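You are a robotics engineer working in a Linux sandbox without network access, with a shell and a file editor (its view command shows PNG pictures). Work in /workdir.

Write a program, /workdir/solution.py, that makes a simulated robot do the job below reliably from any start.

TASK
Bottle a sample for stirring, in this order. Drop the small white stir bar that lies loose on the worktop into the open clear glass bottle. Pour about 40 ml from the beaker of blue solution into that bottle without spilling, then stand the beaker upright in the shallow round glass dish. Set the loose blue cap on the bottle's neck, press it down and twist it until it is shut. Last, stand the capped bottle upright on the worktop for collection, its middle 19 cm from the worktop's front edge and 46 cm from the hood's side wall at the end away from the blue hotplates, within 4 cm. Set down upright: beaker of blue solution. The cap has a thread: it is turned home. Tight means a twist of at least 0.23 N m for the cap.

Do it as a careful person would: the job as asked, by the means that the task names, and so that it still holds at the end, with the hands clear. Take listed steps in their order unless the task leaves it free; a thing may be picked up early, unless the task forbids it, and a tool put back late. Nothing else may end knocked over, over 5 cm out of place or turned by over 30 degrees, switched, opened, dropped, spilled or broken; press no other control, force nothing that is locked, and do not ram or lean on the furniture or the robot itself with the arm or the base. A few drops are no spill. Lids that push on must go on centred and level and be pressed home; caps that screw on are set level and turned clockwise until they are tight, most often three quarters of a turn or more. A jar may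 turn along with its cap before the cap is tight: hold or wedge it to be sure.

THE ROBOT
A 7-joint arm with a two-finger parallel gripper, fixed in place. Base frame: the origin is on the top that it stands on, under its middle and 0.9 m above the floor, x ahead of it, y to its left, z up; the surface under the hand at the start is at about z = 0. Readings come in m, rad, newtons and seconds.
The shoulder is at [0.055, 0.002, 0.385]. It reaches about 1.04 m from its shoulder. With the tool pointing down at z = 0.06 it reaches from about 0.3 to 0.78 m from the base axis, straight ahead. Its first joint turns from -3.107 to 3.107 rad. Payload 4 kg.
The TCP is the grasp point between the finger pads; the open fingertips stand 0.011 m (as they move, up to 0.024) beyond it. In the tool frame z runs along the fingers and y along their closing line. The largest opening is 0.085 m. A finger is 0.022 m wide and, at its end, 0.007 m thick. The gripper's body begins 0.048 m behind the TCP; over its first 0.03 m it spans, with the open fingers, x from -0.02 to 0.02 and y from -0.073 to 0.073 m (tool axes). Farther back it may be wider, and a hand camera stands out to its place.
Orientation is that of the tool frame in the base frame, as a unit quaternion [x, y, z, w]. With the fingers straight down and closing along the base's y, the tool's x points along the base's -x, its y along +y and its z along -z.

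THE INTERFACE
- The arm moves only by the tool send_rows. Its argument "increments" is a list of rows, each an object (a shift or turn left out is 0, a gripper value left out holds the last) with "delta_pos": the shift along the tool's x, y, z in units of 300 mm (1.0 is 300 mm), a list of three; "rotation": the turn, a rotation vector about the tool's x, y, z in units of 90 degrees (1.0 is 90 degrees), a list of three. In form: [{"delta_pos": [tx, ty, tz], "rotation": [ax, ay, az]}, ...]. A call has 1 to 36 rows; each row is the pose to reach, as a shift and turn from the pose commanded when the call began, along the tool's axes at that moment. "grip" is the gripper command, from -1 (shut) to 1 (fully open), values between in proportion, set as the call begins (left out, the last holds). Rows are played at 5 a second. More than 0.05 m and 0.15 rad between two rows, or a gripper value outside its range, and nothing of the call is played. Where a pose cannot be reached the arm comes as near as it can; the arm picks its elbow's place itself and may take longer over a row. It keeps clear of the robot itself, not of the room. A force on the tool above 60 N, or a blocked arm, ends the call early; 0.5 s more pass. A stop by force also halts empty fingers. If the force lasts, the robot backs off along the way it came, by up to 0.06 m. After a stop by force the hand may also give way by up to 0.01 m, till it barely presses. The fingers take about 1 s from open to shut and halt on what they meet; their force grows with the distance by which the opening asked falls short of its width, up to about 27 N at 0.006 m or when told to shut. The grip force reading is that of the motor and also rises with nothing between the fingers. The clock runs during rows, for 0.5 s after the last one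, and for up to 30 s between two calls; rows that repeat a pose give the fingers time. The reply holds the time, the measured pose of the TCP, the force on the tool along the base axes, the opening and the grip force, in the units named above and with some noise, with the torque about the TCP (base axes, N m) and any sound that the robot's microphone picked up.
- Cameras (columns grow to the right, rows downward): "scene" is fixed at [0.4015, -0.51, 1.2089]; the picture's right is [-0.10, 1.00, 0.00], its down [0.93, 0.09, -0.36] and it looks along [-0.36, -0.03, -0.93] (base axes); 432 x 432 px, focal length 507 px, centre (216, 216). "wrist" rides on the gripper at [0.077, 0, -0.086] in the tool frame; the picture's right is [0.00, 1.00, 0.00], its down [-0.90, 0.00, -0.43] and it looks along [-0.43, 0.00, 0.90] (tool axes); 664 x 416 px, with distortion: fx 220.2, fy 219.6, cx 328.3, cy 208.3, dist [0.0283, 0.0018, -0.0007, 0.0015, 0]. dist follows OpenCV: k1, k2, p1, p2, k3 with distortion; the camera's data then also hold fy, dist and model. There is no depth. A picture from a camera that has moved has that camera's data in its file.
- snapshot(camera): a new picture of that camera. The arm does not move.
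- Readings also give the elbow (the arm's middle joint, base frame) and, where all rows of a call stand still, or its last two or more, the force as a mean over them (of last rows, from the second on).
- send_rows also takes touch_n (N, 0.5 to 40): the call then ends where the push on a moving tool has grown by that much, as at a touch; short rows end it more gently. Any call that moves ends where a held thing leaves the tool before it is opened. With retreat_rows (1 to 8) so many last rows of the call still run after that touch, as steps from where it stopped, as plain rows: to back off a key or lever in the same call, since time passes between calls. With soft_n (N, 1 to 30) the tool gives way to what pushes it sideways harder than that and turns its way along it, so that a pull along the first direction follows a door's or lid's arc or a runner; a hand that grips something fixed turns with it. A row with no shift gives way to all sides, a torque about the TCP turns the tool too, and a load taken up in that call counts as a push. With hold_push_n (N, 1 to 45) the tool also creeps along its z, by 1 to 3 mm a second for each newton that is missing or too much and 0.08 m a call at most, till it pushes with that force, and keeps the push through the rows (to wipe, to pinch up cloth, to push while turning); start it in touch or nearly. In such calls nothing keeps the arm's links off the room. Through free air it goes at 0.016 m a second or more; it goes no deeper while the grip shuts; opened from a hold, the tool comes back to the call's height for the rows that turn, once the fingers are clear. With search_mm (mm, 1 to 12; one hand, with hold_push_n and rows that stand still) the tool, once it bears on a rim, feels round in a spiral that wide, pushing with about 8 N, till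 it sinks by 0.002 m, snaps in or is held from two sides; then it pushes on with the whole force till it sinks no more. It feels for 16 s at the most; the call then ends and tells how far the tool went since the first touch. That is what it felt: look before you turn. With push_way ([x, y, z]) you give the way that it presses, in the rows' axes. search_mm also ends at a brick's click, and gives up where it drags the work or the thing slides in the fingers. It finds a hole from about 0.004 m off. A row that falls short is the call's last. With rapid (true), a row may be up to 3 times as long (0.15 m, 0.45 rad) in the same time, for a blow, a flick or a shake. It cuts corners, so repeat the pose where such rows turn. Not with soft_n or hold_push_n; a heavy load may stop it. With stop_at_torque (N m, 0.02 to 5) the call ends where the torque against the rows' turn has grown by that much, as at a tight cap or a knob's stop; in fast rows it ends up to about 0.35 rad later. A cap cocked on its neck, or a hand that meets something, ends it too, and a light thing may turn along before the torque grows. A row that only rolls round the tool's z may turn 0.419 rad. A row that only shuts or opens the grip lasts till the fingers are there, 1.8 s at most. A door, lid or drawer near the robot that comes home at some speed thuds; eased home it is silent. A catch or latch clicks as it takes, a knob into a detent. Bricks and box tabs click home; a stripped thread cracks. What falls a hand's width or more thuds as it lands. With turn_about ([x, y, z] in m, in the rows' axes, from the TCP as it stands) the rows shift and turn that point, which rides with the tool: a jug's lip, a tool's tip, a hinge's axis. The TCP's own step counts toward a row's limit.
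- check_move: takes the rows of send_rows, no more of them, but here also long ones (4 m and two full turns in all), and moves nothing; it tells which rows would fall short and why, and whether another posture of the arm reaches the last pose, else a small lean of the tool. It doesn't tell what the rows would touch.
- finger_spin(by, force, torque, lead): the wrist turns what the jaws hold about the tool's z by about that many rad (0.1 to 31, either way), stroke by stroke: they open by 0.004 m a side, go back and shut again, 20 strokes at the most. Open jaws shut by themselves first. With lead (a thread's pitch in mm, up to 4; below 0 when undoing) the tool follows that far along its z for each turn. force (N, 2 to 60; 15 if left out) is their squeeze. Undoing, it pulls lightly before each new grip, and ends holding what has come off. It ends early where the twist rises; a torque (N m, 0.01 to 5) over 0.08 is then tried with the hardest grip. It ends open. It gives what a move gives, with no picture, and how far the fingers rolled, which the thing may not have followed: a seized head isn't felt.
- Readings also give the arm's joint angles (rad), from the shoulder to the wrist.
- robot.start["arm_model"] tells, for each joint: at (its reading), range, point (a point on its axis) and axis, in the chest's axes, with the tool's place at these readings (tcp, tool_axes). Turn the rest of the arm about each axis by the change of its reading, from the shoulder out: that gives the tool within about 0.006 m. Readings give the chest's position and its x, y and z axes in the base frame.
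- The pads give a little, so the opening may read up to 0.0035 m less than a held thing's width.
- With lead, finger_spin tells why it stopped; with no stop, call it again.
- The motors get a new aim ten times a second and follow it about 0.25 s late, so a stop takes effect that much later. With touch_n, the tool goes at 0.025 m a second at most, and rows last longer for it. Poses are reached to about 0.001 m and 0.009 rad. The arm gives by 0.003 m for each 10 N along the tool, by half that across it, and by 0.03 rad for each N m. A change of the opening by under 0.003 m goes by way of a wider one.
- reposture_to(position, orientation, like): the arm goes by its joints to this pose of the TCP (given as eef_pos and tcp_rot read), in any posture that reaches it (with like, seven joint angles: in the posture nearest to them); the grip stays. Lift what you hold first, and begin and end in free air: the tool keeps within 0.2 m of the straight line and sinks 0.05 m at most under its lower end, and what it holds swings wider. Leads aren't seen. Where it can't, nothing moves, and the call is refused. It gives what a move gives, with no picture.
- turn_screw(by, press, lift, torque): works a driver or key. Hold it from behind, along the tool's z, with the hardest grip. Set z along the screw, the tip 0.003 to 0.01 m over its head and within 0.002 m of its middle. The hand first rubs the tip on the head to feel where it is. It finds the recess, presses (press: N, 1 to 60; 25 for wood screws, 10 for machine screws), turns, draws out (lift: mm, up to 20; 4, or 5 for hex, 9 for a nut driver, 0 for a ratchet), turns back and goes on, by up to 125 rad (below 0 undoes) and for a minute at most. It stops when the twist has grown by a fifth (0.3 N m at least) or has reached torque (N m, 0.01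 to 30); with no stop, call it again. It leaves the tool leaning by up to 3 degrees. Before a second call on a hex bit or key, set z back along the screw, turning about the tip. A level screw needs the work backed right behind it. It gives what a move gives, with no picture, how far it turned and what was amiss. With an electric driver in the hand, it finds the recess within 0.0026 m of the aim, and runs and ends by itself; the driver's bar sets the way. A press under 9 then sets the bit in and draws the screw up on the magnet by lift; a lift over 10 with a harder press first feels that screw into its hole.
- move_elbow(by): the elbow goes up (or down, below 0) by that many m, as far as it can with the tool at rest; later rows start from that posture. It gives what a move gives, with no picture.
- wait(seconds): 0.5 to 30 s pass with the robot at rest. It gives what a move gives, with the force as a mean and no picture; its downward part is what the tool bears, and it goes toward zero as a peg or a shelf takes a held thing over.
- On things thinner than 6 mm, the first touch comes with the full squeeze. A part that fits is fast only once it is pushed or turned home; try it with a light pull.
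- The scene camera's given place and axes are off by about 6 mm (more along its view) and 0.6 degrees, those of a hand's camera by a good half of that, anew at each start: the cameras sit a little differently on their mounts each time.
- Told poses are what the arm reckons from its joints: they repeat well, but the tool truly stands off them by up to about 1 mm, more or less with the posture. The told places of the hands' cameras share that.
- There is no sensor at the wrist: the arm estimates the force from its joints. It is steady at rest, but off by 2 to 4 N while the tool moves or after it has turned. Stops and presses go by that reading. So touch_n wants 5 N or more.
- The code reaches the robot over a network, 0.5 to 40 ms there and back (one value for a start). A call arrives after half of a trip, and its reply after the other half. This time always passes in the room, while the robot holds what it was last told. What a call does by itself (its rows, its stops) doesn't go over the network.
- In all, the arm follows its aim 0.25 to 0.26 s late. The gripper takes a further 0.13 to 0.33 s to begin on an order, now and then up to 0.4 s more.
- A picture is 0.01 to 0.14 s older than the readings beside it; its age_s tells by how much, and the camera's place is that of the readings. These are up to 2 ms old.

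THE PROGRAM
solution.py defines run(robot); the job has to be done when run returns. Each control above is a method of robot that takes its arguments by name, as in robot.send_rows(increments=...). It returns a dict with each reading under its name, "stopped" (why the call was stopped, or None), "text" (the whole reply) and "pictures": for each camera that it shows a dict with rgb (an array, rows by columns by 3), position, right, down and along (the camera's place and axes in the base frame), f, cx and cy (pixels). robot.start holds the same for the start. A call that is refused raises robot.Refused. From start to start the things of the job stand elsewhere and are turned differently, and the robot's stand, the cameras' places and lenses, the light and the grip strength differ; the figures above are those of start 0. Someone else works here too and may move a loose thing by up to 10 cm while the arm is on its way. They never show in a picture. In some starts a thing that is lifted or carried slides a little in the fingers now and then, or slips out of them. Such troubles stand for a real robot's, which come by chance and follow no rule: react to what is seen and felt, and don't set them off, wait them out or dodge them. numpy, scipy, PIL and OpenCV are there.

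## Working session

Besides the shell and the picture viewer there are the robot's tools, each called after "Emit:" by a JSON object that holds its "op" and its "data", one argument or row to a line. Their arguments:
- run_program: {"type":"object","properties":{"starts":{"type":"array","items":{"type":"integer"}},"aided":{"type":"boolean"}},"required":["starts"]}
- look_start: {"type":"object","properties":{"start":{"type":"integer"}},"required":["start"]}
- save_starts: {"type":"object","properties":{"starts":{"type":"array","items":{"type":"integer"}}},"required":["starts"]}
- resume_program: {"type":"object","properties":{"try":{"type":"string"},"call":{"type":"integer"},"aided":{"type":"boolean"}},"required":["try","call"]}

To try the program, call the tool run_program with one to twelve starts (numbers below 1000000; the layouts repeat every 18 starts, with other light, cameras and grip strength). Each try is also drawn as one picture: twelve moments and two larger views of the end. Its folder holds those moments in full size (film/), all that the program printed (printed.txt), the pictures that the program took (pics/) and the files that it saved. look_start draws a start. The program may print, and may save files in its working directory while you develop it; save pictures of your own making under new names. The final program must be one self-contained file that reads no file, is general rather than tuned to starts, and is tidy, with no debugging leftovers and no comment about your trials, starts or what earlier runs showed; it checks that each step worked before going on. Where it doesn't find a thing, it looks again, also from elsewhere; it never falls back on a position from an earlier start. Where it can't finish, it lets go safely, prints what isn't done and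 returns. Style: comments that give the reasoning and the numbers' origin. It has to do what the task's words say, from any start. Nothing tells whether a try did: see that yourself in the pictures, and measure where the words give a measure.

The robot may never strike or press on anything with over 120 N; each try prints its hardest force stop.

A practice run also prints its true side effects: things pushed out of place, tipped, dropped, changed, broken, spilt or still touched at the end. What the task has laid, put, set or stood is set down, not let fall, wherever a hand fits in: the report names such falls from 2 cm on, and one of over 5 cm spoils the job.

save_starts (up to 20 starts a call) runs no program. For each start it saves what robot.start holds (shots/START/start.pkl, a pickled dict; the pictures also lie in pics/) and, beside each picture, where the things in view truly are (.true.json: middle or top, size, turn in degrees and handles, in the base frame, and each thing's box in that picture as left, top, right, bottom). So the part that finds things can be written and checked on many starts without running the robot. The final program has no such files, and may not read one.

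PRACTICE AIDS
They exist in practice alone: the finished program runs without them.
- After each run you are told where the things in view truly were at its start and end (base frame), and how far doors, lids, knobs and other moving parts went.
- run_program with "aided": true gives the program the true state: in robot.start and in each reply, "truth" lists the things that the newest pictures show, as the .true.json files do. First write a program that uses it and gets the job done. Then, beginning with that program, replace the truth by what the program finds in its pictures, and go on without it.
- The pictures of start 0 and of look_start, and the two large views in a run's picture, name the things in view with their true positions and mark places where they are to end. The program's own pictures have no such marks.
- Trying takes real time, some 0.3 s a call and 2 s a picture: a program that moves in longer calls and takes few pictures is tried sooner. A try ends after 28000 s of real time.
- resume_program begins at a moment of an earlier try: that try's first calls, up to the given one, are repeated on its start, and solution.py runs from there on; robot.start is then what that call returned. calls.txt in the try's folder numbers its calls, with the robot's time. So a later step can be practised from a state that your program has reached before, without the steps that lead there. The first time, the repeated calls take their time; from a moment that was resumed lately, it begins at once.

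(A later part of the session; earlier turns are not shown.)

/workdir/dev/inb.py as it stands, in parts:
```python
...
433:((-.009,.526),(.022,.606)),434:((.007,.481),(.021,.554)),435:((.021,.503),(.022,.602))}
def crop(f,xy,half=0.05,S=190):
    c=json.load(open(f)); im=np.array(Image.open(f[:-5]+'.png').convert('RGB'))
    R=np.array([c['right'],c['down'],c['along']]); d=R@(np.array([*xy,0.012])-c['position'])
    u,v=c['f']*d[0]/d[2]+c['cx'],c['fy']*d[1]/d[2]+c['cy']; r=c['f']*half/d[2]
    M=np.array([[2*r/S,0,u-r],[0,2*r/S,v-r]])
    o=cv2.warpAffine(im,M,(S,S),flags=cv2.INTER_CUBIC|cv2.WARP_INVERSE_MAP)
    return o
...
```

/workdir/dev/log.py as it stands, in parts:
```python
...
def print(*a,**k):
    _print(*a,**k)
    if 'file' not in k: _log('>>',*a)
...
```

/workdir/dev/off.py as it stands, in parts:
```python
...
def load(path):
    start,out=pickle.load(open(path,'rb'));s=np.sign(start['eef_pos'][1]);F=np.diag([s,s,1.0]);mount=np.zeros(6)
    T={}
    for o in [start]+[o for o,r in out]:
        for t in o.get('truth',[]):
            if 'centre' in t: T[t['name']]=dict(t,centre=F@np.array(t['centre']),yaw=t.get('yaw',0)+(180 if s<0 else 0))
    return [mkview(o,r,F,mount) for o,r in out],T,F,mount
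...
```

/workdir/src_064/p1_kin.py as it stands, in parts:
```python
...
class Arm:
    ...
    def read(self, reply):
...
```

View /workdir/view/inb.png

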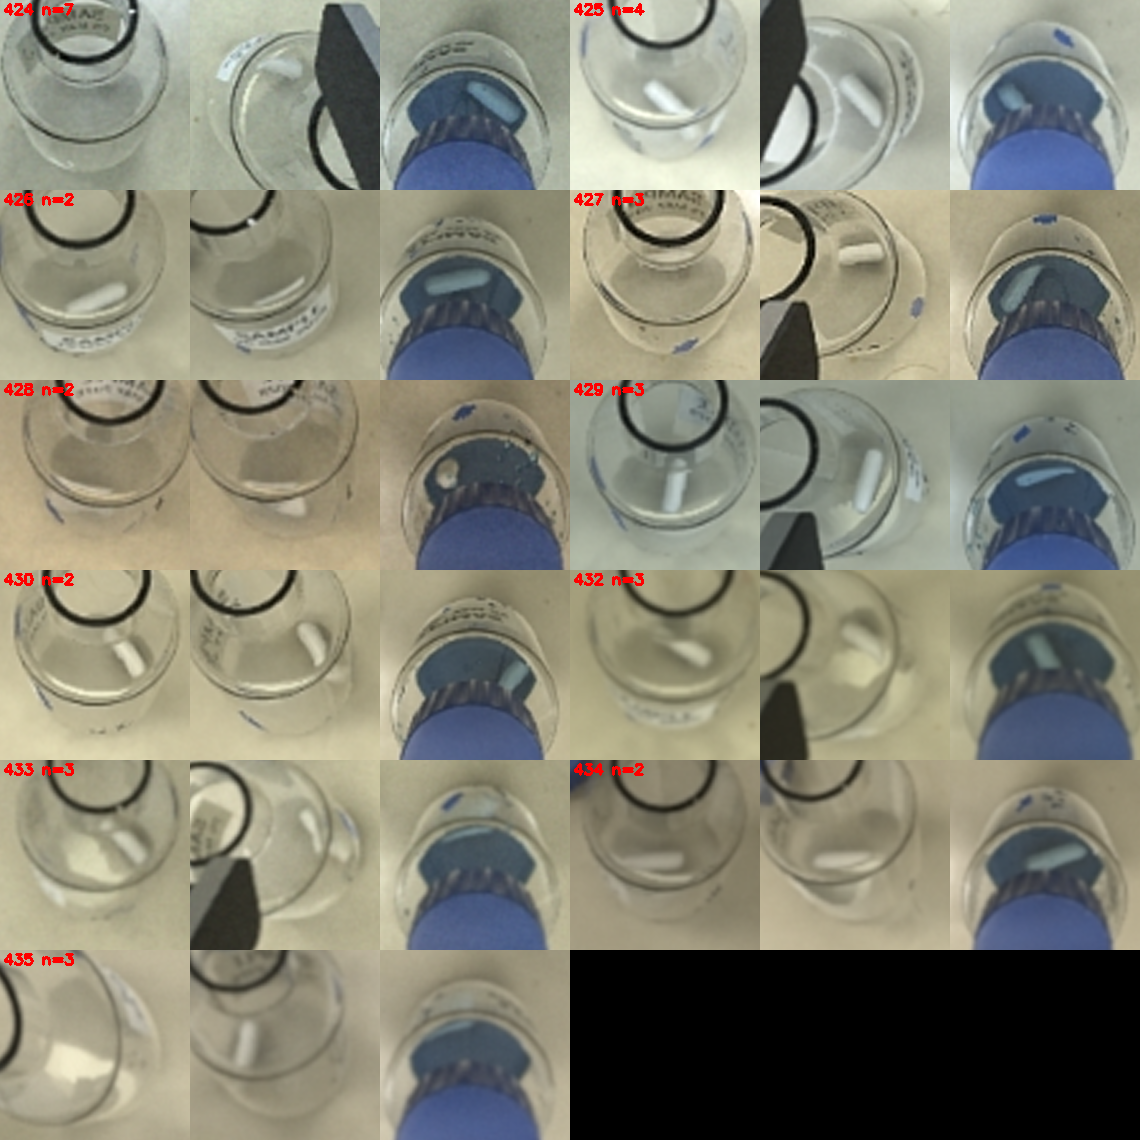

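Emit:
{"op": "run_program", "data": {
  "starts": [436,437,438,439,440,441,442,443,444,445,446,447]
}}

```text
start 436: the program ran to its end; ended at 453 s after 247 calls; force stops 0; side effects: none; picture: runs/066_start436/film.png
truly, at the start (base frame, m): long stir bar middle [-0.01, 0.355, 0.005], turned -154.0 degrees; sample bottle middle [0.022, 0.483, 0.068], turned 29.0 degrees; beaker of blue solution middle [0.055, 0.814, 0.038], turned -81.0 degrees; glass dish middle [-0.061, 0.796, 0.007], turned 148.0 degrees; hood worktop front top [0.015, 0.41, 0.0], turned -90.0 degrees; conical flask middle [0.21, 0.38, 0.073], turned -90.0 degrees; lab beaker middle [0.21, 0.26, 0.048], turned -50.0 degrees; small funnel middle [0.33, 0.38, 0.048], turned -90.0 degrees; cork ring middle [0.335, 0.52, 0.015], turned -90.0 degrees; test tube middle [0.458, 0.468, 0.079], turned 119.0 degrees; test tube middle [0.458, 0.408, 0.079], turned 107.0 degrees; test tube middle [0.454, 0.499, 0.079], turned 158.0 degrees; bottle cap middle [0.45, 0.615, 0.127], turned -104.0 degrees; test tube middle [0.454, 0.529, 0.079], turned 158.0 degrees; test tube middle [0.49, 0.438, 0.079], turned 108.0 degrees; test tube middle [0.488, 0.378, 0.079], turned 144.0 degrees
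truly, at the end (base frame, m): sample bottle middle [0.021, 0.604, 0.068], turned 172.0 degrees; beaker of blue solution middle [-0.062, 0.796, 0.042], turned -120.0 degrees; glass dish middle [-0.061, 0.796, 0.007], turned 148.0 degrees; hood worktop front top [0.015, 0.41, 0.0], turned -90.0 degrees; cap middle [0.021, 0.604, 0.129], turned -20.0 degrees; teaspoon middle [0.18, 0.75, 0.007], turned -85.0 degrees; conical flask middle [0.21, 0.38, 0.073], turned -90.0 degrees; digital scale tare button middle [0.174, 0.865, 0.019], slid to -0.0 (shut 0.0, open 0.002); sponge middle [0.325, 0.635, 0.016]; salt jar middle [0.31, 0.775, 0.047], turned -90.0 degrees; cork ring middle [0.335, 0.52, 0.015], turned -90.0 degrees; small funnel middle [0.33, 0.38, 0.048], turned -90.0 degrees; lab beaker middle [0.21, 0.26, 0.048], turned -50.0 degrees; digital scale middle [0.26, 0.92, 0.009], turned -90.0 degrees
truly, parts that move: water valve turns from 0 (shut) to 180 (open) degrees: 0 at the start, 0 to 0 on the way, 0 at the end; digital scale tare button slides from 0 (shut) to 2 (open) mm: -0 at the start, -0 to -0 on the way, -0 at the end; hood fan switch turns from -11 (shut) to 11 (open) degrees: 11 at the start, 11 to 11 on the way, 11 at the end; hood light switch turns from -11 (shut) to 11 (open) degrees: 11 at the start, 11 to 11 on the way, 11 at the end; dial turns from 0 (shut) to 355 (open) degrees: 0 at the start, 0 to 0 on the way, 0 at the end; nitrogen valve turns from 0 (shut) to 180 (open) degrees: 0 at the start, 0 to 0 on the way, 0 at the end
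Next: drop the stir bar into the bottle.
Trouble: the bar does not show in the bottle.
Next: pour 40 ml into the bottle.
Next: stand the beaker in the dish.
Next: set the cap on the bottle.
Next: tighten the cap.
Next: stand the bottle at its place.
Next: see that bottle and bar are at rest.
Done, with 41 ml poured.

start 437: the program ran to its end; ended at 400 s after 208 calls; force stops 0; side effects: none; picture: runs/066_start437/film.png
truly, at the start (base frame, m): long stir bar middle [0.039, -0.286, 0.005], turned -37.0 degrees; sample bottle middle [0.009, -0.49, 0.068], turned 158.0 degrees; beaker of blue solution middle [-0.097, -0.801, 0.038], turned 88.0 degrees; glass dish middle [0.03, -0.797, 0.007], turned 43.0 degrees; hood worktop front top [-0.015, -0.41, 0.0], turned 90.0 degrees; conical flask middle [-0.21, -0.38, 0.073], turned 90.0 degrees; lab beaker middle [-0.21, -0.26, 0.048], turned 130.0 degrees; beaker of water middle [-0.21, -0.15, 0.048], turned 90.0 degrees; small funnel middle [-0.33, -0.38, 0.048], turned 90.0 degrees
truly, at the end (base frame, m): sample bottle middle [-0.018, -0.605, 0.068], turned -63.0 degrees; beaker of blue solution middle [0.031, -0.798, 0.042], turned 32.0 degrees; glass dish middle [0.03, -0.797, 0.007], turned 43.0 degrees; hood worktop front top [-0.015, -0.41, 0.0], turned 90.0 degrees; cap middle [-0.018, -0.605, 0.129], turned 149.0 degrees; teaspoon middle [-0.18, -0.75, 0.007], turned 95.0 degrees; conical flask middle [-0.21, -0.38, 0.073], turned 90.0 degrees; jar lid middle [-0.31, -0.775, 0.09], turned 90.0 degrees; digital scale tare button middle [-0.174, -0.865, 0.019], slid to -0.0 (shut 0.0, open 0.002); sponge middle [-0.325, -0.635, 0.016]; salt jar middle [-0.31,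 -0.775, 0.047], turned 90.0 degrees; cork ring middle [-0.335, -0.52, 0.015], turned 90.0 degrees; small funnel middle [-0.33, -0.38, 0.048], turned 90.0 degrees; lab beaker middle [-0.21, -0.26, 0.048], turned 130.0 degrees; digital scale middle [-0.26, -0.92, 0.009], turned 90.0 degrees
truly, parts that move: water valve turns from 0 (shut) to 180 (open) degrees: 0 at the start, 0 to 0 on the way, 0 at the end; digital scale tare button slides from 0 (shut) to 2 (open) mm: -0 at the start, -0 to -0 on the way, -0 at the end; hood fan switch turns from -11 (shut) to 11 (open) degrees: 11 at the start, 11 to 11 on the way, 11 at the end; hood light switch turns from -11 (shut) to 11 (open) degrees: 11 at the start, 11 to 11 on the way, 11 at the end; dial turns from 0 (shut) to 355 (open) degrees: 0 at the start, 0 to 0 on the way, 0 at the end
Next: drop the stir bar into the bottle.
Next: pour 40 ml into the bottle.
Next: stand the beaker in the dish.
Next: set the cap on the bottle.
Next: tighten the cap.
Next: stand the bottle at its place.
Next: see that bottle and bar are at rest.
Done, with 41 ml poured.

start 438: the program ran to its end; ended at 447 s after 217 calls; force stops 0; side effects: none; picture: runs/066_start438/film.png
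truly, at the start (base frame, m): long stir bar middle [-0.037, 0.408, 0.005], turned 81.0 degrees; sample bottle middle [0.031, 0.496, 0.068], turned 170.0 degrees; beaker of blue solution middle [0.058, 0.72, 0.038], turned -73.0 degrees; glass dish middle [-0.041, 0.772, 0.007], turned 178.0 degrees; hood worktop front top [0.015, 0.41, 0.0], turned -90.0 degrees
truly, at the end (base frame, m): sample bottle middle [0.02, 0.606, 0.068], turned 36.0 degrees; beaker of blue solution middle [-0.039, 0.773, 0.042], turned -31.0 degrees; glass dish middle [-0.041, 0.772, 0.007], turned 178.0 degrees; hood worktop front top [0.015, 0.41, 0.0], turned -90.0 degrees; cap middle [0.02, 0.606, 0.129], turned 57.0 degrees; teaspoon middle [0.18, 0.75, 0.007], turned -85.0 degrees; conical flask middle [0.21, 0.38, 0.073], turned -90.0 degrees; digital scale tare button middle [0.174, 0.865, 0.019], slid to -0.0 (shut 0.0, open 0.002); sponge middle [0.325, 0.635, 0.016]; cork ring middle [0.335, 0.52, 0.015], turned -90.0 degrees; small funnel middle [0.33, 0.38, 0.048], turned -90.0 degrees; lab beaker middle [0.21, 0.26, 0.048], turned -50.0 degrees; bottle cap middle [0.45, 0.615, 0.127], turned -104.0 degrees; digital scale middle [0.26, 0.92, 0.009], turned -90.0 degrees
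truly, parts that move: water valve turns from 0 (shut) to 180 (open) degrees: 0 at the start, 0 to 0 on the way, 0 at the end; digital scale tare button slides from 0 (shut) to 2 (open) mm: -0 at the start, -0 to -0 on the way, -0 at the end; hood fan switch turns from -11 (shut) to 11 (open) degrees: 11 at the start, 11 to 11 on the way, 11 at the end; hood light switch turns from -11 (shut) to 11 (open) degrees: 11 at the start, 11 to 11 on the way, 11 at the end; dial turns from 0 (shut) to 355 (open) degrees: 0 at the start, 0 to 0 on the way, 0 at the end; nitrogen valve turns from 0 (shut) to 180 (open) degrees: 0 at the start, 0 to 0 on the way, 0 at the end
Next: drop the stir bar into the bottle.
Next: pour 40 ml into the bottle.
Next: stand the beaker in the dish.
Next: set the cap on the bottle.
Next: tighten the cap.
Next: stand the bottle at its place.
Next: see that bottle and bar are at rest.
Done, with 43 ml poured.

start 439: the program ran to its end; ended at 516 s after 261 calls; force stops 0; side effects: none; picture: runs/066_start439/film.png
truly, at the start (base frame, m): long stir bar middle [-0.101, 0.559, 0.005], turned -75.0 degrees; sample bottle middle [0.032, 0.562, 0.068], turned -82.0 degrees; beaker of blue solution middle [0.002, 0.781, 0.038], turned 143.0 degrees; glass dish middle [-0.047, 0.899, 0.007], turned -145.0 degrees; hood worktop front top [0.015, 0.46, 0.0], turned -90.0 degrees
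truly, at the end (base frame, m): sample bottle middle [0.021, 0.654, 0.068], turned -6.0 degrees; beaker of blue solution middle [-0.046, 0.899, 0.042], turned -93.0 degrees; glass dish middle [-0.047, 0.899, 0.007], turned -145.0 degrees; hood worktop front top [0.015, 0.46, 0.0], turned -90.0 degrees; cap middle [0.021, 0.654, 0.129], turned -86.0 degrees; teaspoon middle [0.18, 0.8, 0.007], turned -85.0 degrees; conical flask middle [0.21, 0.43, 0.073], turned -90.0 degrees; digital scale tare button middle [0.174, 0.915, 0.019], slid to -0.0 (shut 0.0, open 0.002); lab beaker middle [0.21, 0.31, 0.048], turned -50.0 degrees; digital scale middle [0.26, 0.97, 0.009], turned -90.0 degrees
truly, parts that move: water valve turns from 0 (shut) to 180 (open) degrees: 0 at the start, 0 to 0 on the way, 0 at the end; digital scale tare button slides from 0 (shut) to 2 (open) mm: -0 at the start, -0 to -0 on the way, -0 at the end; hood fan switch turns from -11 (shut) to 11 (open) degrees: 11 at the start, 11 to 11 on the way, 11 at the end; dial turns from 0 (shut) to 355 (open) degrees: 0 at the start, 0 to 0 on the way, 0 at the end; nitrogen valve turns from 0 (shut) to 180 (open) degrees: 0 at the start, 0 to 0 on the way, 0 at the end; hood light switch turns from -11 (shut) to 11 (open) degrees: 11 at the start, 11 to 11 on the way, 11 at the end
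Next: drop the stir bar into the bottle.
Next: pour 40 ml into the bottle.
Next: stand the beaker in the dish.
Next: set the cap on the bottle.
Next: tighten the cap.
Next: stand the bottle at its place.
Next: see that bottle and bar are at rest.
Done, with 40 ml poured.

start 440: the program ran to its end; ended at 483 s after 263 calls; force stops 0; side effects: none; picture: runs/066_start440/film.png
truly, at the start (base frame, m): long stir bar middle [0.0, 0.289, 0.005], turned -51.0 degrees; sample bottle middle [0.031, 0.51, 0.068], turned -71.0 degrees; beaker of blue solution middle [-0.046, 0.715, 0.038], turned 78.0 degrees; glass dish middle [0.057, 0.827, 0.007], turned 14.0 degrees; hood worktop front top [0.015, 0.41, 0.0], turned -90.0 degrees
truly, at the end (base frame, m): sample bottle middle [0.02, 0.605, 0.068], turned 85.0 degrees; beaker of blue solution middle [0.056, 0.826, 0.042], turned -60.0 degrees; glass dish middle [0.057, 0.827, 0.007], turned 14.0 degrees; hood worktop front top [0.015, 0.41, 0.0], turned -90.0 degrees; cap middle [0.02, 0.605, 0.129], turned -6.0 degrees; teaspoon middle [0.18, 0.75, 0.007], turned -85.0 degrees; conical flask middle [0.21, 0.38, 0.073], turned -90.0 degrees; jar lid middle [0.31, 0.775, 0.09], turned -90.0 degrees; digital scale tare button middle [0.174, 0.865, 0.019], slid to -0.0 (shut 0.0, open 0.002); sponge middle [0.325, 0.635, 0.016]; salt jar middle [0.31, 0.775, 0.047], turned -90.0 degrees; cork ring middle [0.335, 0.52, 0.015], turned -90.0 degrees; small funnel middle [0.33, 0.38, 0.048], turned -90.0 degrees; lab beaker middle [0.21, 0.26, 0.048], turned -50.0 degrees; bottle cap middle [0.45, 0.615, 0.127], turned -104.0 degrees; digital scale middle [0.26, 0.92, 0.009], turned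 -90.0 degrees
truly, parts that move: water valve turns from 0 (shut) to 180 (open) degrees: 0 at the start, 0 to 0 on the way, 0 at the end; digital scale tare button slides from 0 (shut) to 2 (open) mm: -0 at the start, -0 to -0 on the way, -0 at the end; hood fan switch turns from -11 (shut) to 11 (open) degrees: 11 at the start, 11 to 11 on the way, 11 at the end; hood light switch turns from -11 (shut) to 11 (open) degrees: 11 at the start, 11 to 11 on the way, 11 at the end; dial turns from 0 (shut) to 355 (open) degrees: 0 at the start, 0 to 0 on the way, 0 at the end; nitrogen valve turns from 0 (shut) to 180 (open) degrees: 0 at the start, 0 to 0 on the way, 0 at the end
Next: drop the stir bar into the bottle.
Trouble: the bar does not show in the bottle.
Next: pour 40 ml into the bottle.
Next: stand the beaker in the dish.
Next: set the cap on the bottle.
Next: tighten the cap.
Next: stand the bottle at its place.
Next: see that bottle and bar are at rest.
Done, with 40 ml poured.

start 441: the program ran to its end; ended at 423 s after 213 calls; force stops 0; side effects: none; picture: runs/066_start441/film.png
truly, at the start (base frame, m): long stir bar middle [-0.042, 0.43, 0.005], turned 139.0 degrees; sample bottle middle [0.004, 0.521, 0.068], turned -77.0 degrees; beaker of blue solution middle [0.101, 0.506, 0.038], turned -7.0 degrees; glass dish middle [0.038, 0.781, 0.007], turned 53.0 degrees; hood worktop front top [0.015, 0.41, 0.0], turned -90.0 degrees
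truly, at the end (base frame, m): sample bottle middle [0.021, 0.604, 0.068], turned 64.0 degrees; beaker of blue solution middle [0.039, 0.779, 0.042], turned -30.0 degrees; glass dish middle [0.038, 0.781, 0.007], turned 53.0 degrees; hood worktop front top [0.015, 0.41, 0.0], turned -90.0 degrees; cap middle [0.021, 0.604, 0.129], turned -30.0 degrees; teaspoon middle [0.18, 0.75, 0.007], turned -85.0 degrees; conical flask middle [0.21, 0.38, 0.073], turned -90.0 degrees; digital scale tare button middle [0.174, 0.865, 0.019], slid to -0.0 (shut 0.0, open 0.002); salt jar middle [0.31, 0.775, 0.047], turned -90.0 degrees; lab beaker middle [0.21, 0.26, 0.048], turned -50.0 degrees; digital scale middle [0.26, 0.92, 0.009], turned -90.0 degrees
truly, parts that move: water valve turns from 0 (shut) to 180 (open) degrees: 0 at the start, 0 to 0 on the way, 0 at the end; digital scale tare button slides from 0 (shut) to 2 (open) mm: -0 at the start, -0 to -0 on the way, -0 at the end; hood fan switch turns from -11 (shut) to 11 (open) degrees: 11 at the start, 11 to 11 on the way, 11 at the end; hood light switch turns from -11 (shut) to 11 (open) degrees: 11 at the start, 11 to 11 on the way, 11 at the end; dial turns from 0 (shut) to 355 (open) degrees: 0 at the start, 0 to 0 on the way, 0 at the end; nitrogen valve turns from 0 (shut) to 180 (open) degrees: 0 at the start, 0 to 0 on the way, 0 at the end
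Next: drop the stir bar into the bottle.
Next: pour 40 ml into the bottle.
Next: stand the beaker in the dish.
Next: set the cap on the bottle.
Next: tighten the cap.
Next: stand the bottle at its place.
Next: see that bottle and bar are at rest.
Done, with 41 ml poured.

start 442: the program ran to its end; ended at 501 s after 276 calls; force stops 0; side effects: none; picture: runs/066_start442/film.png
truly, at the start (base frame, m): long stir bar middle [-0.025, 0.327, 0.005], turned 109.0 degrees; sample bottle middle [-0.013, 0.495, 0.068], turned -111.0 degrees; beaker of blue solution middle [0.129, 0.615, 0.038], turned -22.0 degrees; glass dish middle [0.078, 0.809, 0.007], turned -161.0 degrees; hood worktop front top [0.015, 0.41, 0.0], turned -90.0 degrees; conical flask middle [0.21, 0.38, 0.073], turned -90.0 degrees; lab beaker middle [0.21, 0.26, 0.048], turned -50.0 degrees; small funnel middle [0.33, 0.38, 0.048], turned -90.0 degrees; test tube middle [0.458, 0.408, 0.079], turned 107.0 degrees; test tube middle [0.458, 0.468, 0.079], turned 119.0 degrees; bottle cap middle [0.45, 0.615, 0.127], turned -104.0 degrees; test tube middle [0.454, 0.499, 0.079], turned 158.0 degrees; cork ring middle [0.335, 0.52, 0.015], turned -90.0 degrees; test tube middle [0.454, 0.529, 0.079], turned 158.0 degrees
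truly, at the end (base frame, m): sample bottle middle [0.021, 0.604, 0.068], turned 142.0 degrees; beaker of blue solution middle [0.079, 0.81, 0.042], turned -31.0 degrees; glass dish middle [0.078, 0.809, 0.007], turned -161.0 degrees; hood worktop front top [0.015, 0.41, 0.0], turned -90.0 degrees; cap middle [0.021, 0.604, 0.129], turned 91.0 degrees; teaspoon middle [0.18, 0.75, 0.007], turned -85.0 degrees; conical flask middle [0.21, 0.38, 0.073], turned -90.0 degrees; jar lid middle [0.31, 0.775, 0.09], turned -90.0 degrees; digital scale tare button middle [0.174, 0.865, 0.019], slid to -0.0 (shut 0.0, open 0.002); sponge middle [0.325, 0.635, 0.016]; salt jar middle [0.31, 0.775, 0.047], turned -90.0 degrees; cork ring middle [0.335, 0.52, 0.015], turned -90.0 degrees; small funnel middle [0.33, 0.38, 0.048], turned -90.0 degrees; lab beaker middle [0.21, 0.26, 0.048], turned -50.0 degrees; bottle cap middle [0.45, 0.615, 0.127], turned -104.0 degrees; digital scale middle [0.26, 0.92, 0.009], turned -90.0 degrees
truly, parts that move: water valve turns from 0 (shut) to 180 (open) degrees: 0 at the start, 0 to 0 on the way, 0 at the end; digital scale tare button slides from 0 (shut) to 2 (open) mm: -0 at the start, -0 to -0 on the way, -0 at the end; hood fan switch turns from -11 (shut) to 11 (open) degrees: 11 at the start, 11 to 11 on the way, 11 at the end; hood light switch turns from -11 (shut) to 11 (open) degrees: 11 at the start, 11 to 11 on the way, 11 at the end; dial turns from 0 (shut) to 355 (open) degrees: 0 at the start, 0 to 0 on the way, 0 at the end; nitrogen valve turns from 0 (shut) to 180 (open) degrees: 0 at the start, 0 to 0 on the way, 0 at the end
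Next: drop the stir bar into the bottle.
Next: pour 40 ml into the bottle.
Next: stand the beaker in the dish.
Next: set the cap on the bottle.
Next: tighten the cap.
Next: stand the bottle at its place.
Next: see that bottle and bar are at rest.
Done, with 42 ml poured.

start 443: the program ran to its end; ended at 494 s after 265 calls; force stops 0; side effects: none; picture: runs/066_start443/film.png
truly, at the start (base frame, m): long stir bar middle [0.08, -0.426, 0.005], turned 13.0 degrees; sample bottle middle [-0.007, -0.512, 0.068], turned -163.0 degrees; beaker of blue solution middle [0.079, -0.707, 0.038], turned -174.0 degrees; glass dish middle [-0.036, -0.869, 0.007], turned 95.0 degrees; hood worktop front top [-0.015, -0.41, 0.0], turned 90.0 degrees; lab beaker middle [-0.21, -0.26, 0.048], turned 130.0 degrees; conical flask middle [-0.21, -0.38, 0.073], turned 90.0 degrees; measuring cylinder middle [-0.47, -0.27, 0.125], turned 90.0 degrees; beaker of water middle [-0.21, -0.15, 0.048], turned 90.0 degrees; test tube middle [-0.458, -0.408, 0.079], turned -73.0 degrees; small funnel middle [-0.33, -0.38, 0.048], turned 90.0 degrees; test tube middle [-0.488, -0.378, 0.079], turned -36.0 degrees; kitchen tongs middle [-0.35, -0.174, 0.015], turned 90.0 degrees
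truly, at the end (base frame, m): sample bottle middle [-0.02, -0.605, 0.068], turned -149.0 degrees; beaker of blue solution middle [-0.035, -0.869, 0.042], turned 121.0 degrees; glass dish middle [-0.036, -0.869, 0.007], turned 95.0 degrees; hood worktop front top [-0.015, -0.41, 0.0], turned 90.0 degrees; cap middle [-0.02, -0.605, 0.129], turned 32.0 degrees; teaspoon middle [-0.18, -0.75, 0.007], turned 95.0 degrees; conical flask middle [-0.21, -0.38, 0.073], turned 90.0 degrees; jar lid middle [-0.31, -0.775, 0.09], turned 90.0 degrees; digital scale tare button middle [-0.174, -0.865, 0.019], slid to -0.0 (shut 0.0, open 0.002); sponge middle [-0.325, -0.635, 0.016]; salt jar middle [-0.31, -0.775, 0.047], turned 90.0 degrees; cork ring middle [-0.335, -0.52, 0.015], turned 90.0 degrees; small funnel middle [-0.33, -0.38, 0.048], turned 90.0 degrees; lab beaker middle [-0.21, -0.26, 0.048], turned 130.0 degrees; bottle cap middle [-0.45, -0.615, 0.127], turned 76.0 degrees; digital scale middle [-0.26, -0.92, 0.009], turned 90.0 degrees
truly, parts that move: water valve turns from 0 (shut) to 180 (open) degrees: 0 at the start, 0 to 0 on the way, 0 at the end; digital scale tare button slides from 0 (shut) to 2 (open) mm: -0 at the start, -0 to -0 on the way, -0 at the end; hood fan switch turns from -11 (shut) to 11 (open) degrees: 11 at the start, 11 to 11 on the way, 11 at the end; hood light switch turns from -11 (shut) to 11 (open) degrees: 11 at the start, 11 to 11 on the way, 11 at the end; dial turns from 0 (shut) to 355 (open) degrees: 0 at the start, 0 to 0 on the way, 0 at the end; nitrogen valve turns from 0 (shut) to 180 (open) degrees: 0 at the start, 0 to 0 on the way, 0 at the end
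Next: drop the stir bar into the bottle.
Next: pour 40 ml into the bottle.
Next: stand the beaker in the dish.
Next: set the cap on the bottle.
Next: tighten the cap.
Next: stand the bottle at its place.
Next: see that bottle and bar are at rest.
Done, with 42 ml poured.

start 444: the program ran to its end; ended at 543 s after 282 calls; force stops 0; side effects: none; picture: runs/066_start444/film.png
truly, at the start (base frame, m): long stir bar middle [0.091, -0.365, 0.005], turned 3.0 degrees; sample bottle middle [0.013, -0.538, 0.068], turned 111.0 degrees; beaker of blue solution middle [0.076, -0.695, 0.038], turned -34.0 degrees; glass dish middle [0.073, -0.817, 0.009], turned 50.0 degrees; hood worktop front top [-0.015, -0.41, 0.0], turned 90.0 degrees
truly, at the end (base frame, m): sample bottle middle [-0.022, -0.606, 0.068], turned -83.0 degrees; beaker of blue solution middle [0.073, -0.817, 0.043], turned 57.0 degrees; glass dish middle [0.073, -0.817, 0.008], turned 50.0 degrees; hood worktop front top [-0.015, -0.41, 0.0], turned 90.0 degrees; cap middle [-0.022, -0.606, 0.129], turned -176.0 degrees; teaspoon middle [-0.18, -0.75, 0.007], turned 95.0 degrees; conical flask middle [-0.21, -0.38, 0.073], turned 90.0 degrees; jar lid middle [-0.31, -0.775, 0.09], turned 90.0 degrees; digital scale tare button middle [-0.174, -0.865, 0.019], slid to -0.0 (shut 0.0, open 0.002); salt jar middle [-0.31, -0.775, 0.047], turned 90.0 degrees; cork ring middle [-0.335, -0.52, 0.015], turned 90.0 degrees; small funnel middle [-0.33, -0.38, 0.048], turned 90.0 degrees; lab beaker middle [-0.21, -0.26, 0.048], turned 130.0 degrees; digital scale middle [-0.26, -0.92, 0.009], turned 90.0 degrees
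truly, parts that move: water valve turns from 0 (shut) to 180 (open) degrees: 0 at the start, 0 to 0 on the way, 0 at the end; digital scale tare button slides from 0 (shut) to 2 (open) mm: -0 at the start, -0 to -0 on the way, -0 at the end; hood fan switch turns from -11 (shut) to 11 (open) degrees: 11 at the start, 11 to 11 on the way, 11 at the end; hood light switch turns from -11 (shut) to 11 (open) degrees: 11 at the start, 11 to 11 on the way, 11 at the end; dial turns from 0 (shut) to 355 (open) degrees: 0 at the start, 0 to 0 on the way, 0 at the end; nitrogen valve turns from 0 (shut) to 180 (open) degrees: 0 at the start, 0 to 0 on the way, 0 at the end
Next: drop the stir bar into the bottle.
Next: pour 40 ml into the bottle.
Trouble: there is no clear way to the bottle with the beaker.
Next: pour 40 ml into the bottle.
Next: stand the beaker in the dish.
Next: set the cap on the bottle.
Next: tighten the cap.
Next: stand the bottle at its place.
Next: see that bottle and bar are at rest.
Done, with 41 ml poured.

start 445: the simulator could not run this start; take another

start 446: the program ran to its end; ended at 1220 s after 665 calls; force stops 0; side effects: none; picture: runs/066_start446/film.png
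truly, at the start (base frame, m): long stir bar middle [0.13, 0.56, 0.005], turned -8.0 degrees; sample bottle middle [0.024, 0.49, 0.068], turned 95.0 degrees; beaker of blue solution middle [-0.042, 0.732, 0.038], turned 70.0 degrees; glass dish middle [0.034, 0.901, 0.007], turned -47.0 degrees; hood worktop front top [0.015, 0.41, 0.0], turned -90.0 degrees
truly, at the end (base frame, m): sample bottle middle [0.023, 0.606, 0.068], turned -48.0 degrees; beaker of blue solution middle [0.035, 0.901, 0.042], turned -61.0 degrees; glass dish middle [0.034, 0.901, 0.007], turned -47.0 degrees; hood worktop front top [0.015, 0.41, 0.0], turned -90.0 degrees; cap middle [0.023, 0.606, 0.129], turned 48.0 degrees; teaspoon middle [0.18, 0.75, 0.007], turned -85.0 degrees; conical flask middle [0.21, 0.38, 0.073], turned -90.0 degrees; digital scale tare button middle [0.174, 0.865, 0.019], slid to -0.0 (shut 0.0, open 0.002); lab beaker middle [0.21, 0.26, 0.048], turned -50.0 degrees; digital scale middle [0.26, 0.92, 0.009], turned -90.0 degrees
truly, parts that move: water valve turns from 0 (shut) to 180 (open) degrees: 0 at the start, 0 to 0 on the way, 0 at the end; digital scale tare button slides from 0 (shut) to 2 (open) mm: -0 at the start, -0 to -0 on the way, -0 at the end; hood fan switch turns from -11 (shut) to 11 (open) degrees: 11 at the start, 11 to 11 on the way, 11 at the end; hood light switch turns from -11 (shut) to 11 (open) degrees: 11 at the start, 11 to 11 on the way, 11 at the end; dial turns from 0 (shut) to 355 (open) degrees: 0 at the start, 0 to 0 on the way, 0 at the end; nitrogen valve turns from 0 (shut) to 180 (open) degrees: 0 at the start, 0 to 0 on the way, 0 at the end
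Next: drop the stir bar into the bottle.
Next: pour 40 ml into the bottle.
Trouble: the arm was stopped: stopped in row 9: the held thing left the tool; the commanded pose is now the measured one.
Next: pour 40 ml into the bottle.
Next: stand the beaker in the dish.
Next: set the cap on the bottle.
Next: tighten the cap.
Trouble: the cap does not come tight.
Next: tighten the cap.
Next: stand the bottle at its place.
Trouble: the bottle does not stand at its place.
Next: stand the bottle at its place.
Next: see that bottle and bar are at rest.
Done, with 43 ml poured.

start 447: the program ran to its end; ended at 426 s after 228 calls; force stops 0; side effects: none; picture: runs/066_start447/film.png
truly, at the start (base frame, m): long stir bar middle [-0.015, -0.239, 0.005], turned 19.0 degrees; sample bottle middle [0.011, -0.524, 0.068], turned -166.0 degrees; beaker of blue solution middle [0.086, -0.653, 0.039], turned 54.0 degrees; glass dish middle [0.061, -0.772, 0.007], turned -37.0 degrees; hood worktop front top [-0.015, -0.41, 0.0], turned 90.0 degrees; conical flask middle [-0.21, -0.38, 0.073], turned 90.0 degrees
truly, at the end (base frame, m): sample bottle middle [-0.021, -0.602, 0.068], turned -116.0 degrees; beaker of blue solution middle [0.06, -0.773, 0.042], turned 30.0 degrees; glass dish middle [0.061, -0.772, 0.007], turned -37.0 degrees; hood worktop front top [-0.015, -0.41, 0.0], turned 90.0 degrees; cap middle [-0.021, -0.602, 0.129], turned 68.0 degrees; teaspoon middle [-0.18, -0.75, 0.007], turned 95.0 degrees; conical flask middle [-0.21, -0.38, 0.073], turned 90.0 degrees; digital scale tare button middle [-0.174, -0.865, 0.019], slid to -0.0 (shut 0.0, open 0.002); sponge middle [-0.325, -0.635, 0.016]; salt jar middle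 [-0.31, -0.775, 0.047], turned 90.0 degrees; cork ring middle [-0.335, -0.52, 0.015], turned 90.0 degrees; small funnel middle [-0.33, -0.38, 0.048], turned 90.0 degrees; lab beaker middle [-0.21, -0.26, 0.048], turned 130.0 degrees; bottle cap middle [-0.45, -0.615, 0.127], turned 76.0 degrees; digital scale middle [-0.26, -0.92, 0.009], turned 90.0 degrees
truly, parts that move: water valve turns from 0 (shut) to 180 (open) degrees: 0 at the start, 0 to 0 on the way, 0 at the end; digital scale tare button slides from 0 (shut) to 2 (open) mm: -0 at the start, -0 to -0 on the way, -0 at the end; hood fan switch turns from -11 (shut) to 11 (open) degrees: 11 at the start, 11 to 11 on the way, 11 at the end; hood light switch turns from -11 (shut) to 11 (open) degrees: 11 at the start, 11 to 11 on the way, 11 at the end; dial turns from 0 (shut) to 355 (open) degrees: 0 at the start, 0 to 0 on the way, 0 at the end
Next: drop the stir bar into the bottle.
Next: pour 40 ml into the bottle.
Next: stand the beaker in the dish.
Next: set the cap on the bottle.
Next: tighten the cap.
Next: stand the bottle at its place.
Next: see that bottle and bar are at rest.
Done, with 41 ml poured.
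```

```bash
cd /workdir && python3 - <<'EOF'
import glob,json,numpy as np
L=[l.split() for l in open('runs/065_start424/calls.txt')]
print(' '.join(f"{l[0]}:{l[1]}:{l[3][:4]}" for l in L if 165<float(l[1])<260))
for f in sorted(glob.glob('runs/065_start424/pics/*_wrist.json'))[28:56]:
    print(f[-14:-11],json.load(open(f))['position'],end='; ')
EOF
```

```text
91:168.6:repo 92:169.5:send 93:170.3:send 94:170.3:snap 95:172.6:send 96:172.6:snap 97:176.0:send 98:178.0:send 99:180.0:send 100:181.3:send 101:183.3:send 102:191.8:repo 103:192.7:send 104:192.7:snap 105:196.9:repo 106:197.8:send 107:197.8:snap 108:200.4:send 109:200.4:snap 110:202.8:send 111:202.8:snap 112:204.9:send 113:204.9:snap 114:206.7:send 115:206.7:snap 116:208.7:send 117:208.7:snap 118:214.8:repo 119:215.7:send 120:215.7:snap 121:217.5:send 122:217.5:snap 123:219.8:send 124:219.8:snap 125:222.0:send 126:222.0:snap 127:224.4:send 128:224.4:snap 129:249.1:send 130:249.8:send 131:249.8:snap 132:252.2:send 133:252.2:snap 134:255.6:send 135:257.4:send 136:258.4:send
095 [0.0078, 0.8197, 0.3305]; 097 [0.1783, 0.7792, 0.351]; 099 [0.2177, 0.6796, 0.3715]; 101 [0.0774, 0.6392, 0.331]; 104 [0.2289, 0.4992, 0.382]; 107 [0.2078, 0.3195, 0.3807]; 109 [0.0772, 0.4394, 0.3303]; 114 [0.1352, 0.6076, 0.3303]; 116 [0.1352, 0.6066, 0.22]; 126 [0.0025, 0.3898, 0.3494]; 129 [0.1327, 0.3293, 0.36]; 131 [-0.0576, 0.4893, 0.3403]; 134 [0.1636, 0.5489, 0.3604]; 136 [0.0025, 0.6886, 0.3409]; 138 [0.0331, 0.7696, 0.331]; 140 [0.203, 0.7291, 0.3511]; 144 [0.2432, 0.6299, 0.3706]; 146 [0.1028, 0.5892, 0.3308]; 148 [0.2532, 0.4493, 0.3814]; 150 [0.2332, 0.269, 0.3815]; 152 [0.1029, 0.39, 0.3314]; 156 [0.0603, 0.634, 0.3023]; 158 [0.0602, 0.6341, 0.2017]; 171 [0.0855, 0.7071, 0.3214]; 173 [0.1552, 0.7064, 0.3207]; 175 [0.0843, 0.6366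, 0.3212]; 181 [0.1164, 0.6538, 0.3311]; 183 [0.1163, 0.6529, 0.2204]; 
```

```bash
cd /workdir && python3 - <<'EOF'
import re
s=open('dev/inb.py').read()
a=s.index('RUNS={'); b=s.index('def crop')
s=s[:a]+"""RUNS={436:((.022,.483),(.021,.604)),437:((.009,-.49),(-.018,-.605)),438:((.031,.496),(.02,.606)),439:((.032,.562),(.021,.654)),
440:((.031,.51),(.02,.605)),441:((.004,.521),(.021,.604)),442:((-.013,.495),(.021,.604)),443:((-.007,-.512),(-.02,-.605)),
444:((.013,-.538),(-.022,-.606)),446:((.024,.49),(.023,.606)),447:((.011,-.524),(-.021,-.602))}
"""+s[b:]
exec(s.replace('065_','066_'))
EOF
```

```text
(no output)
```

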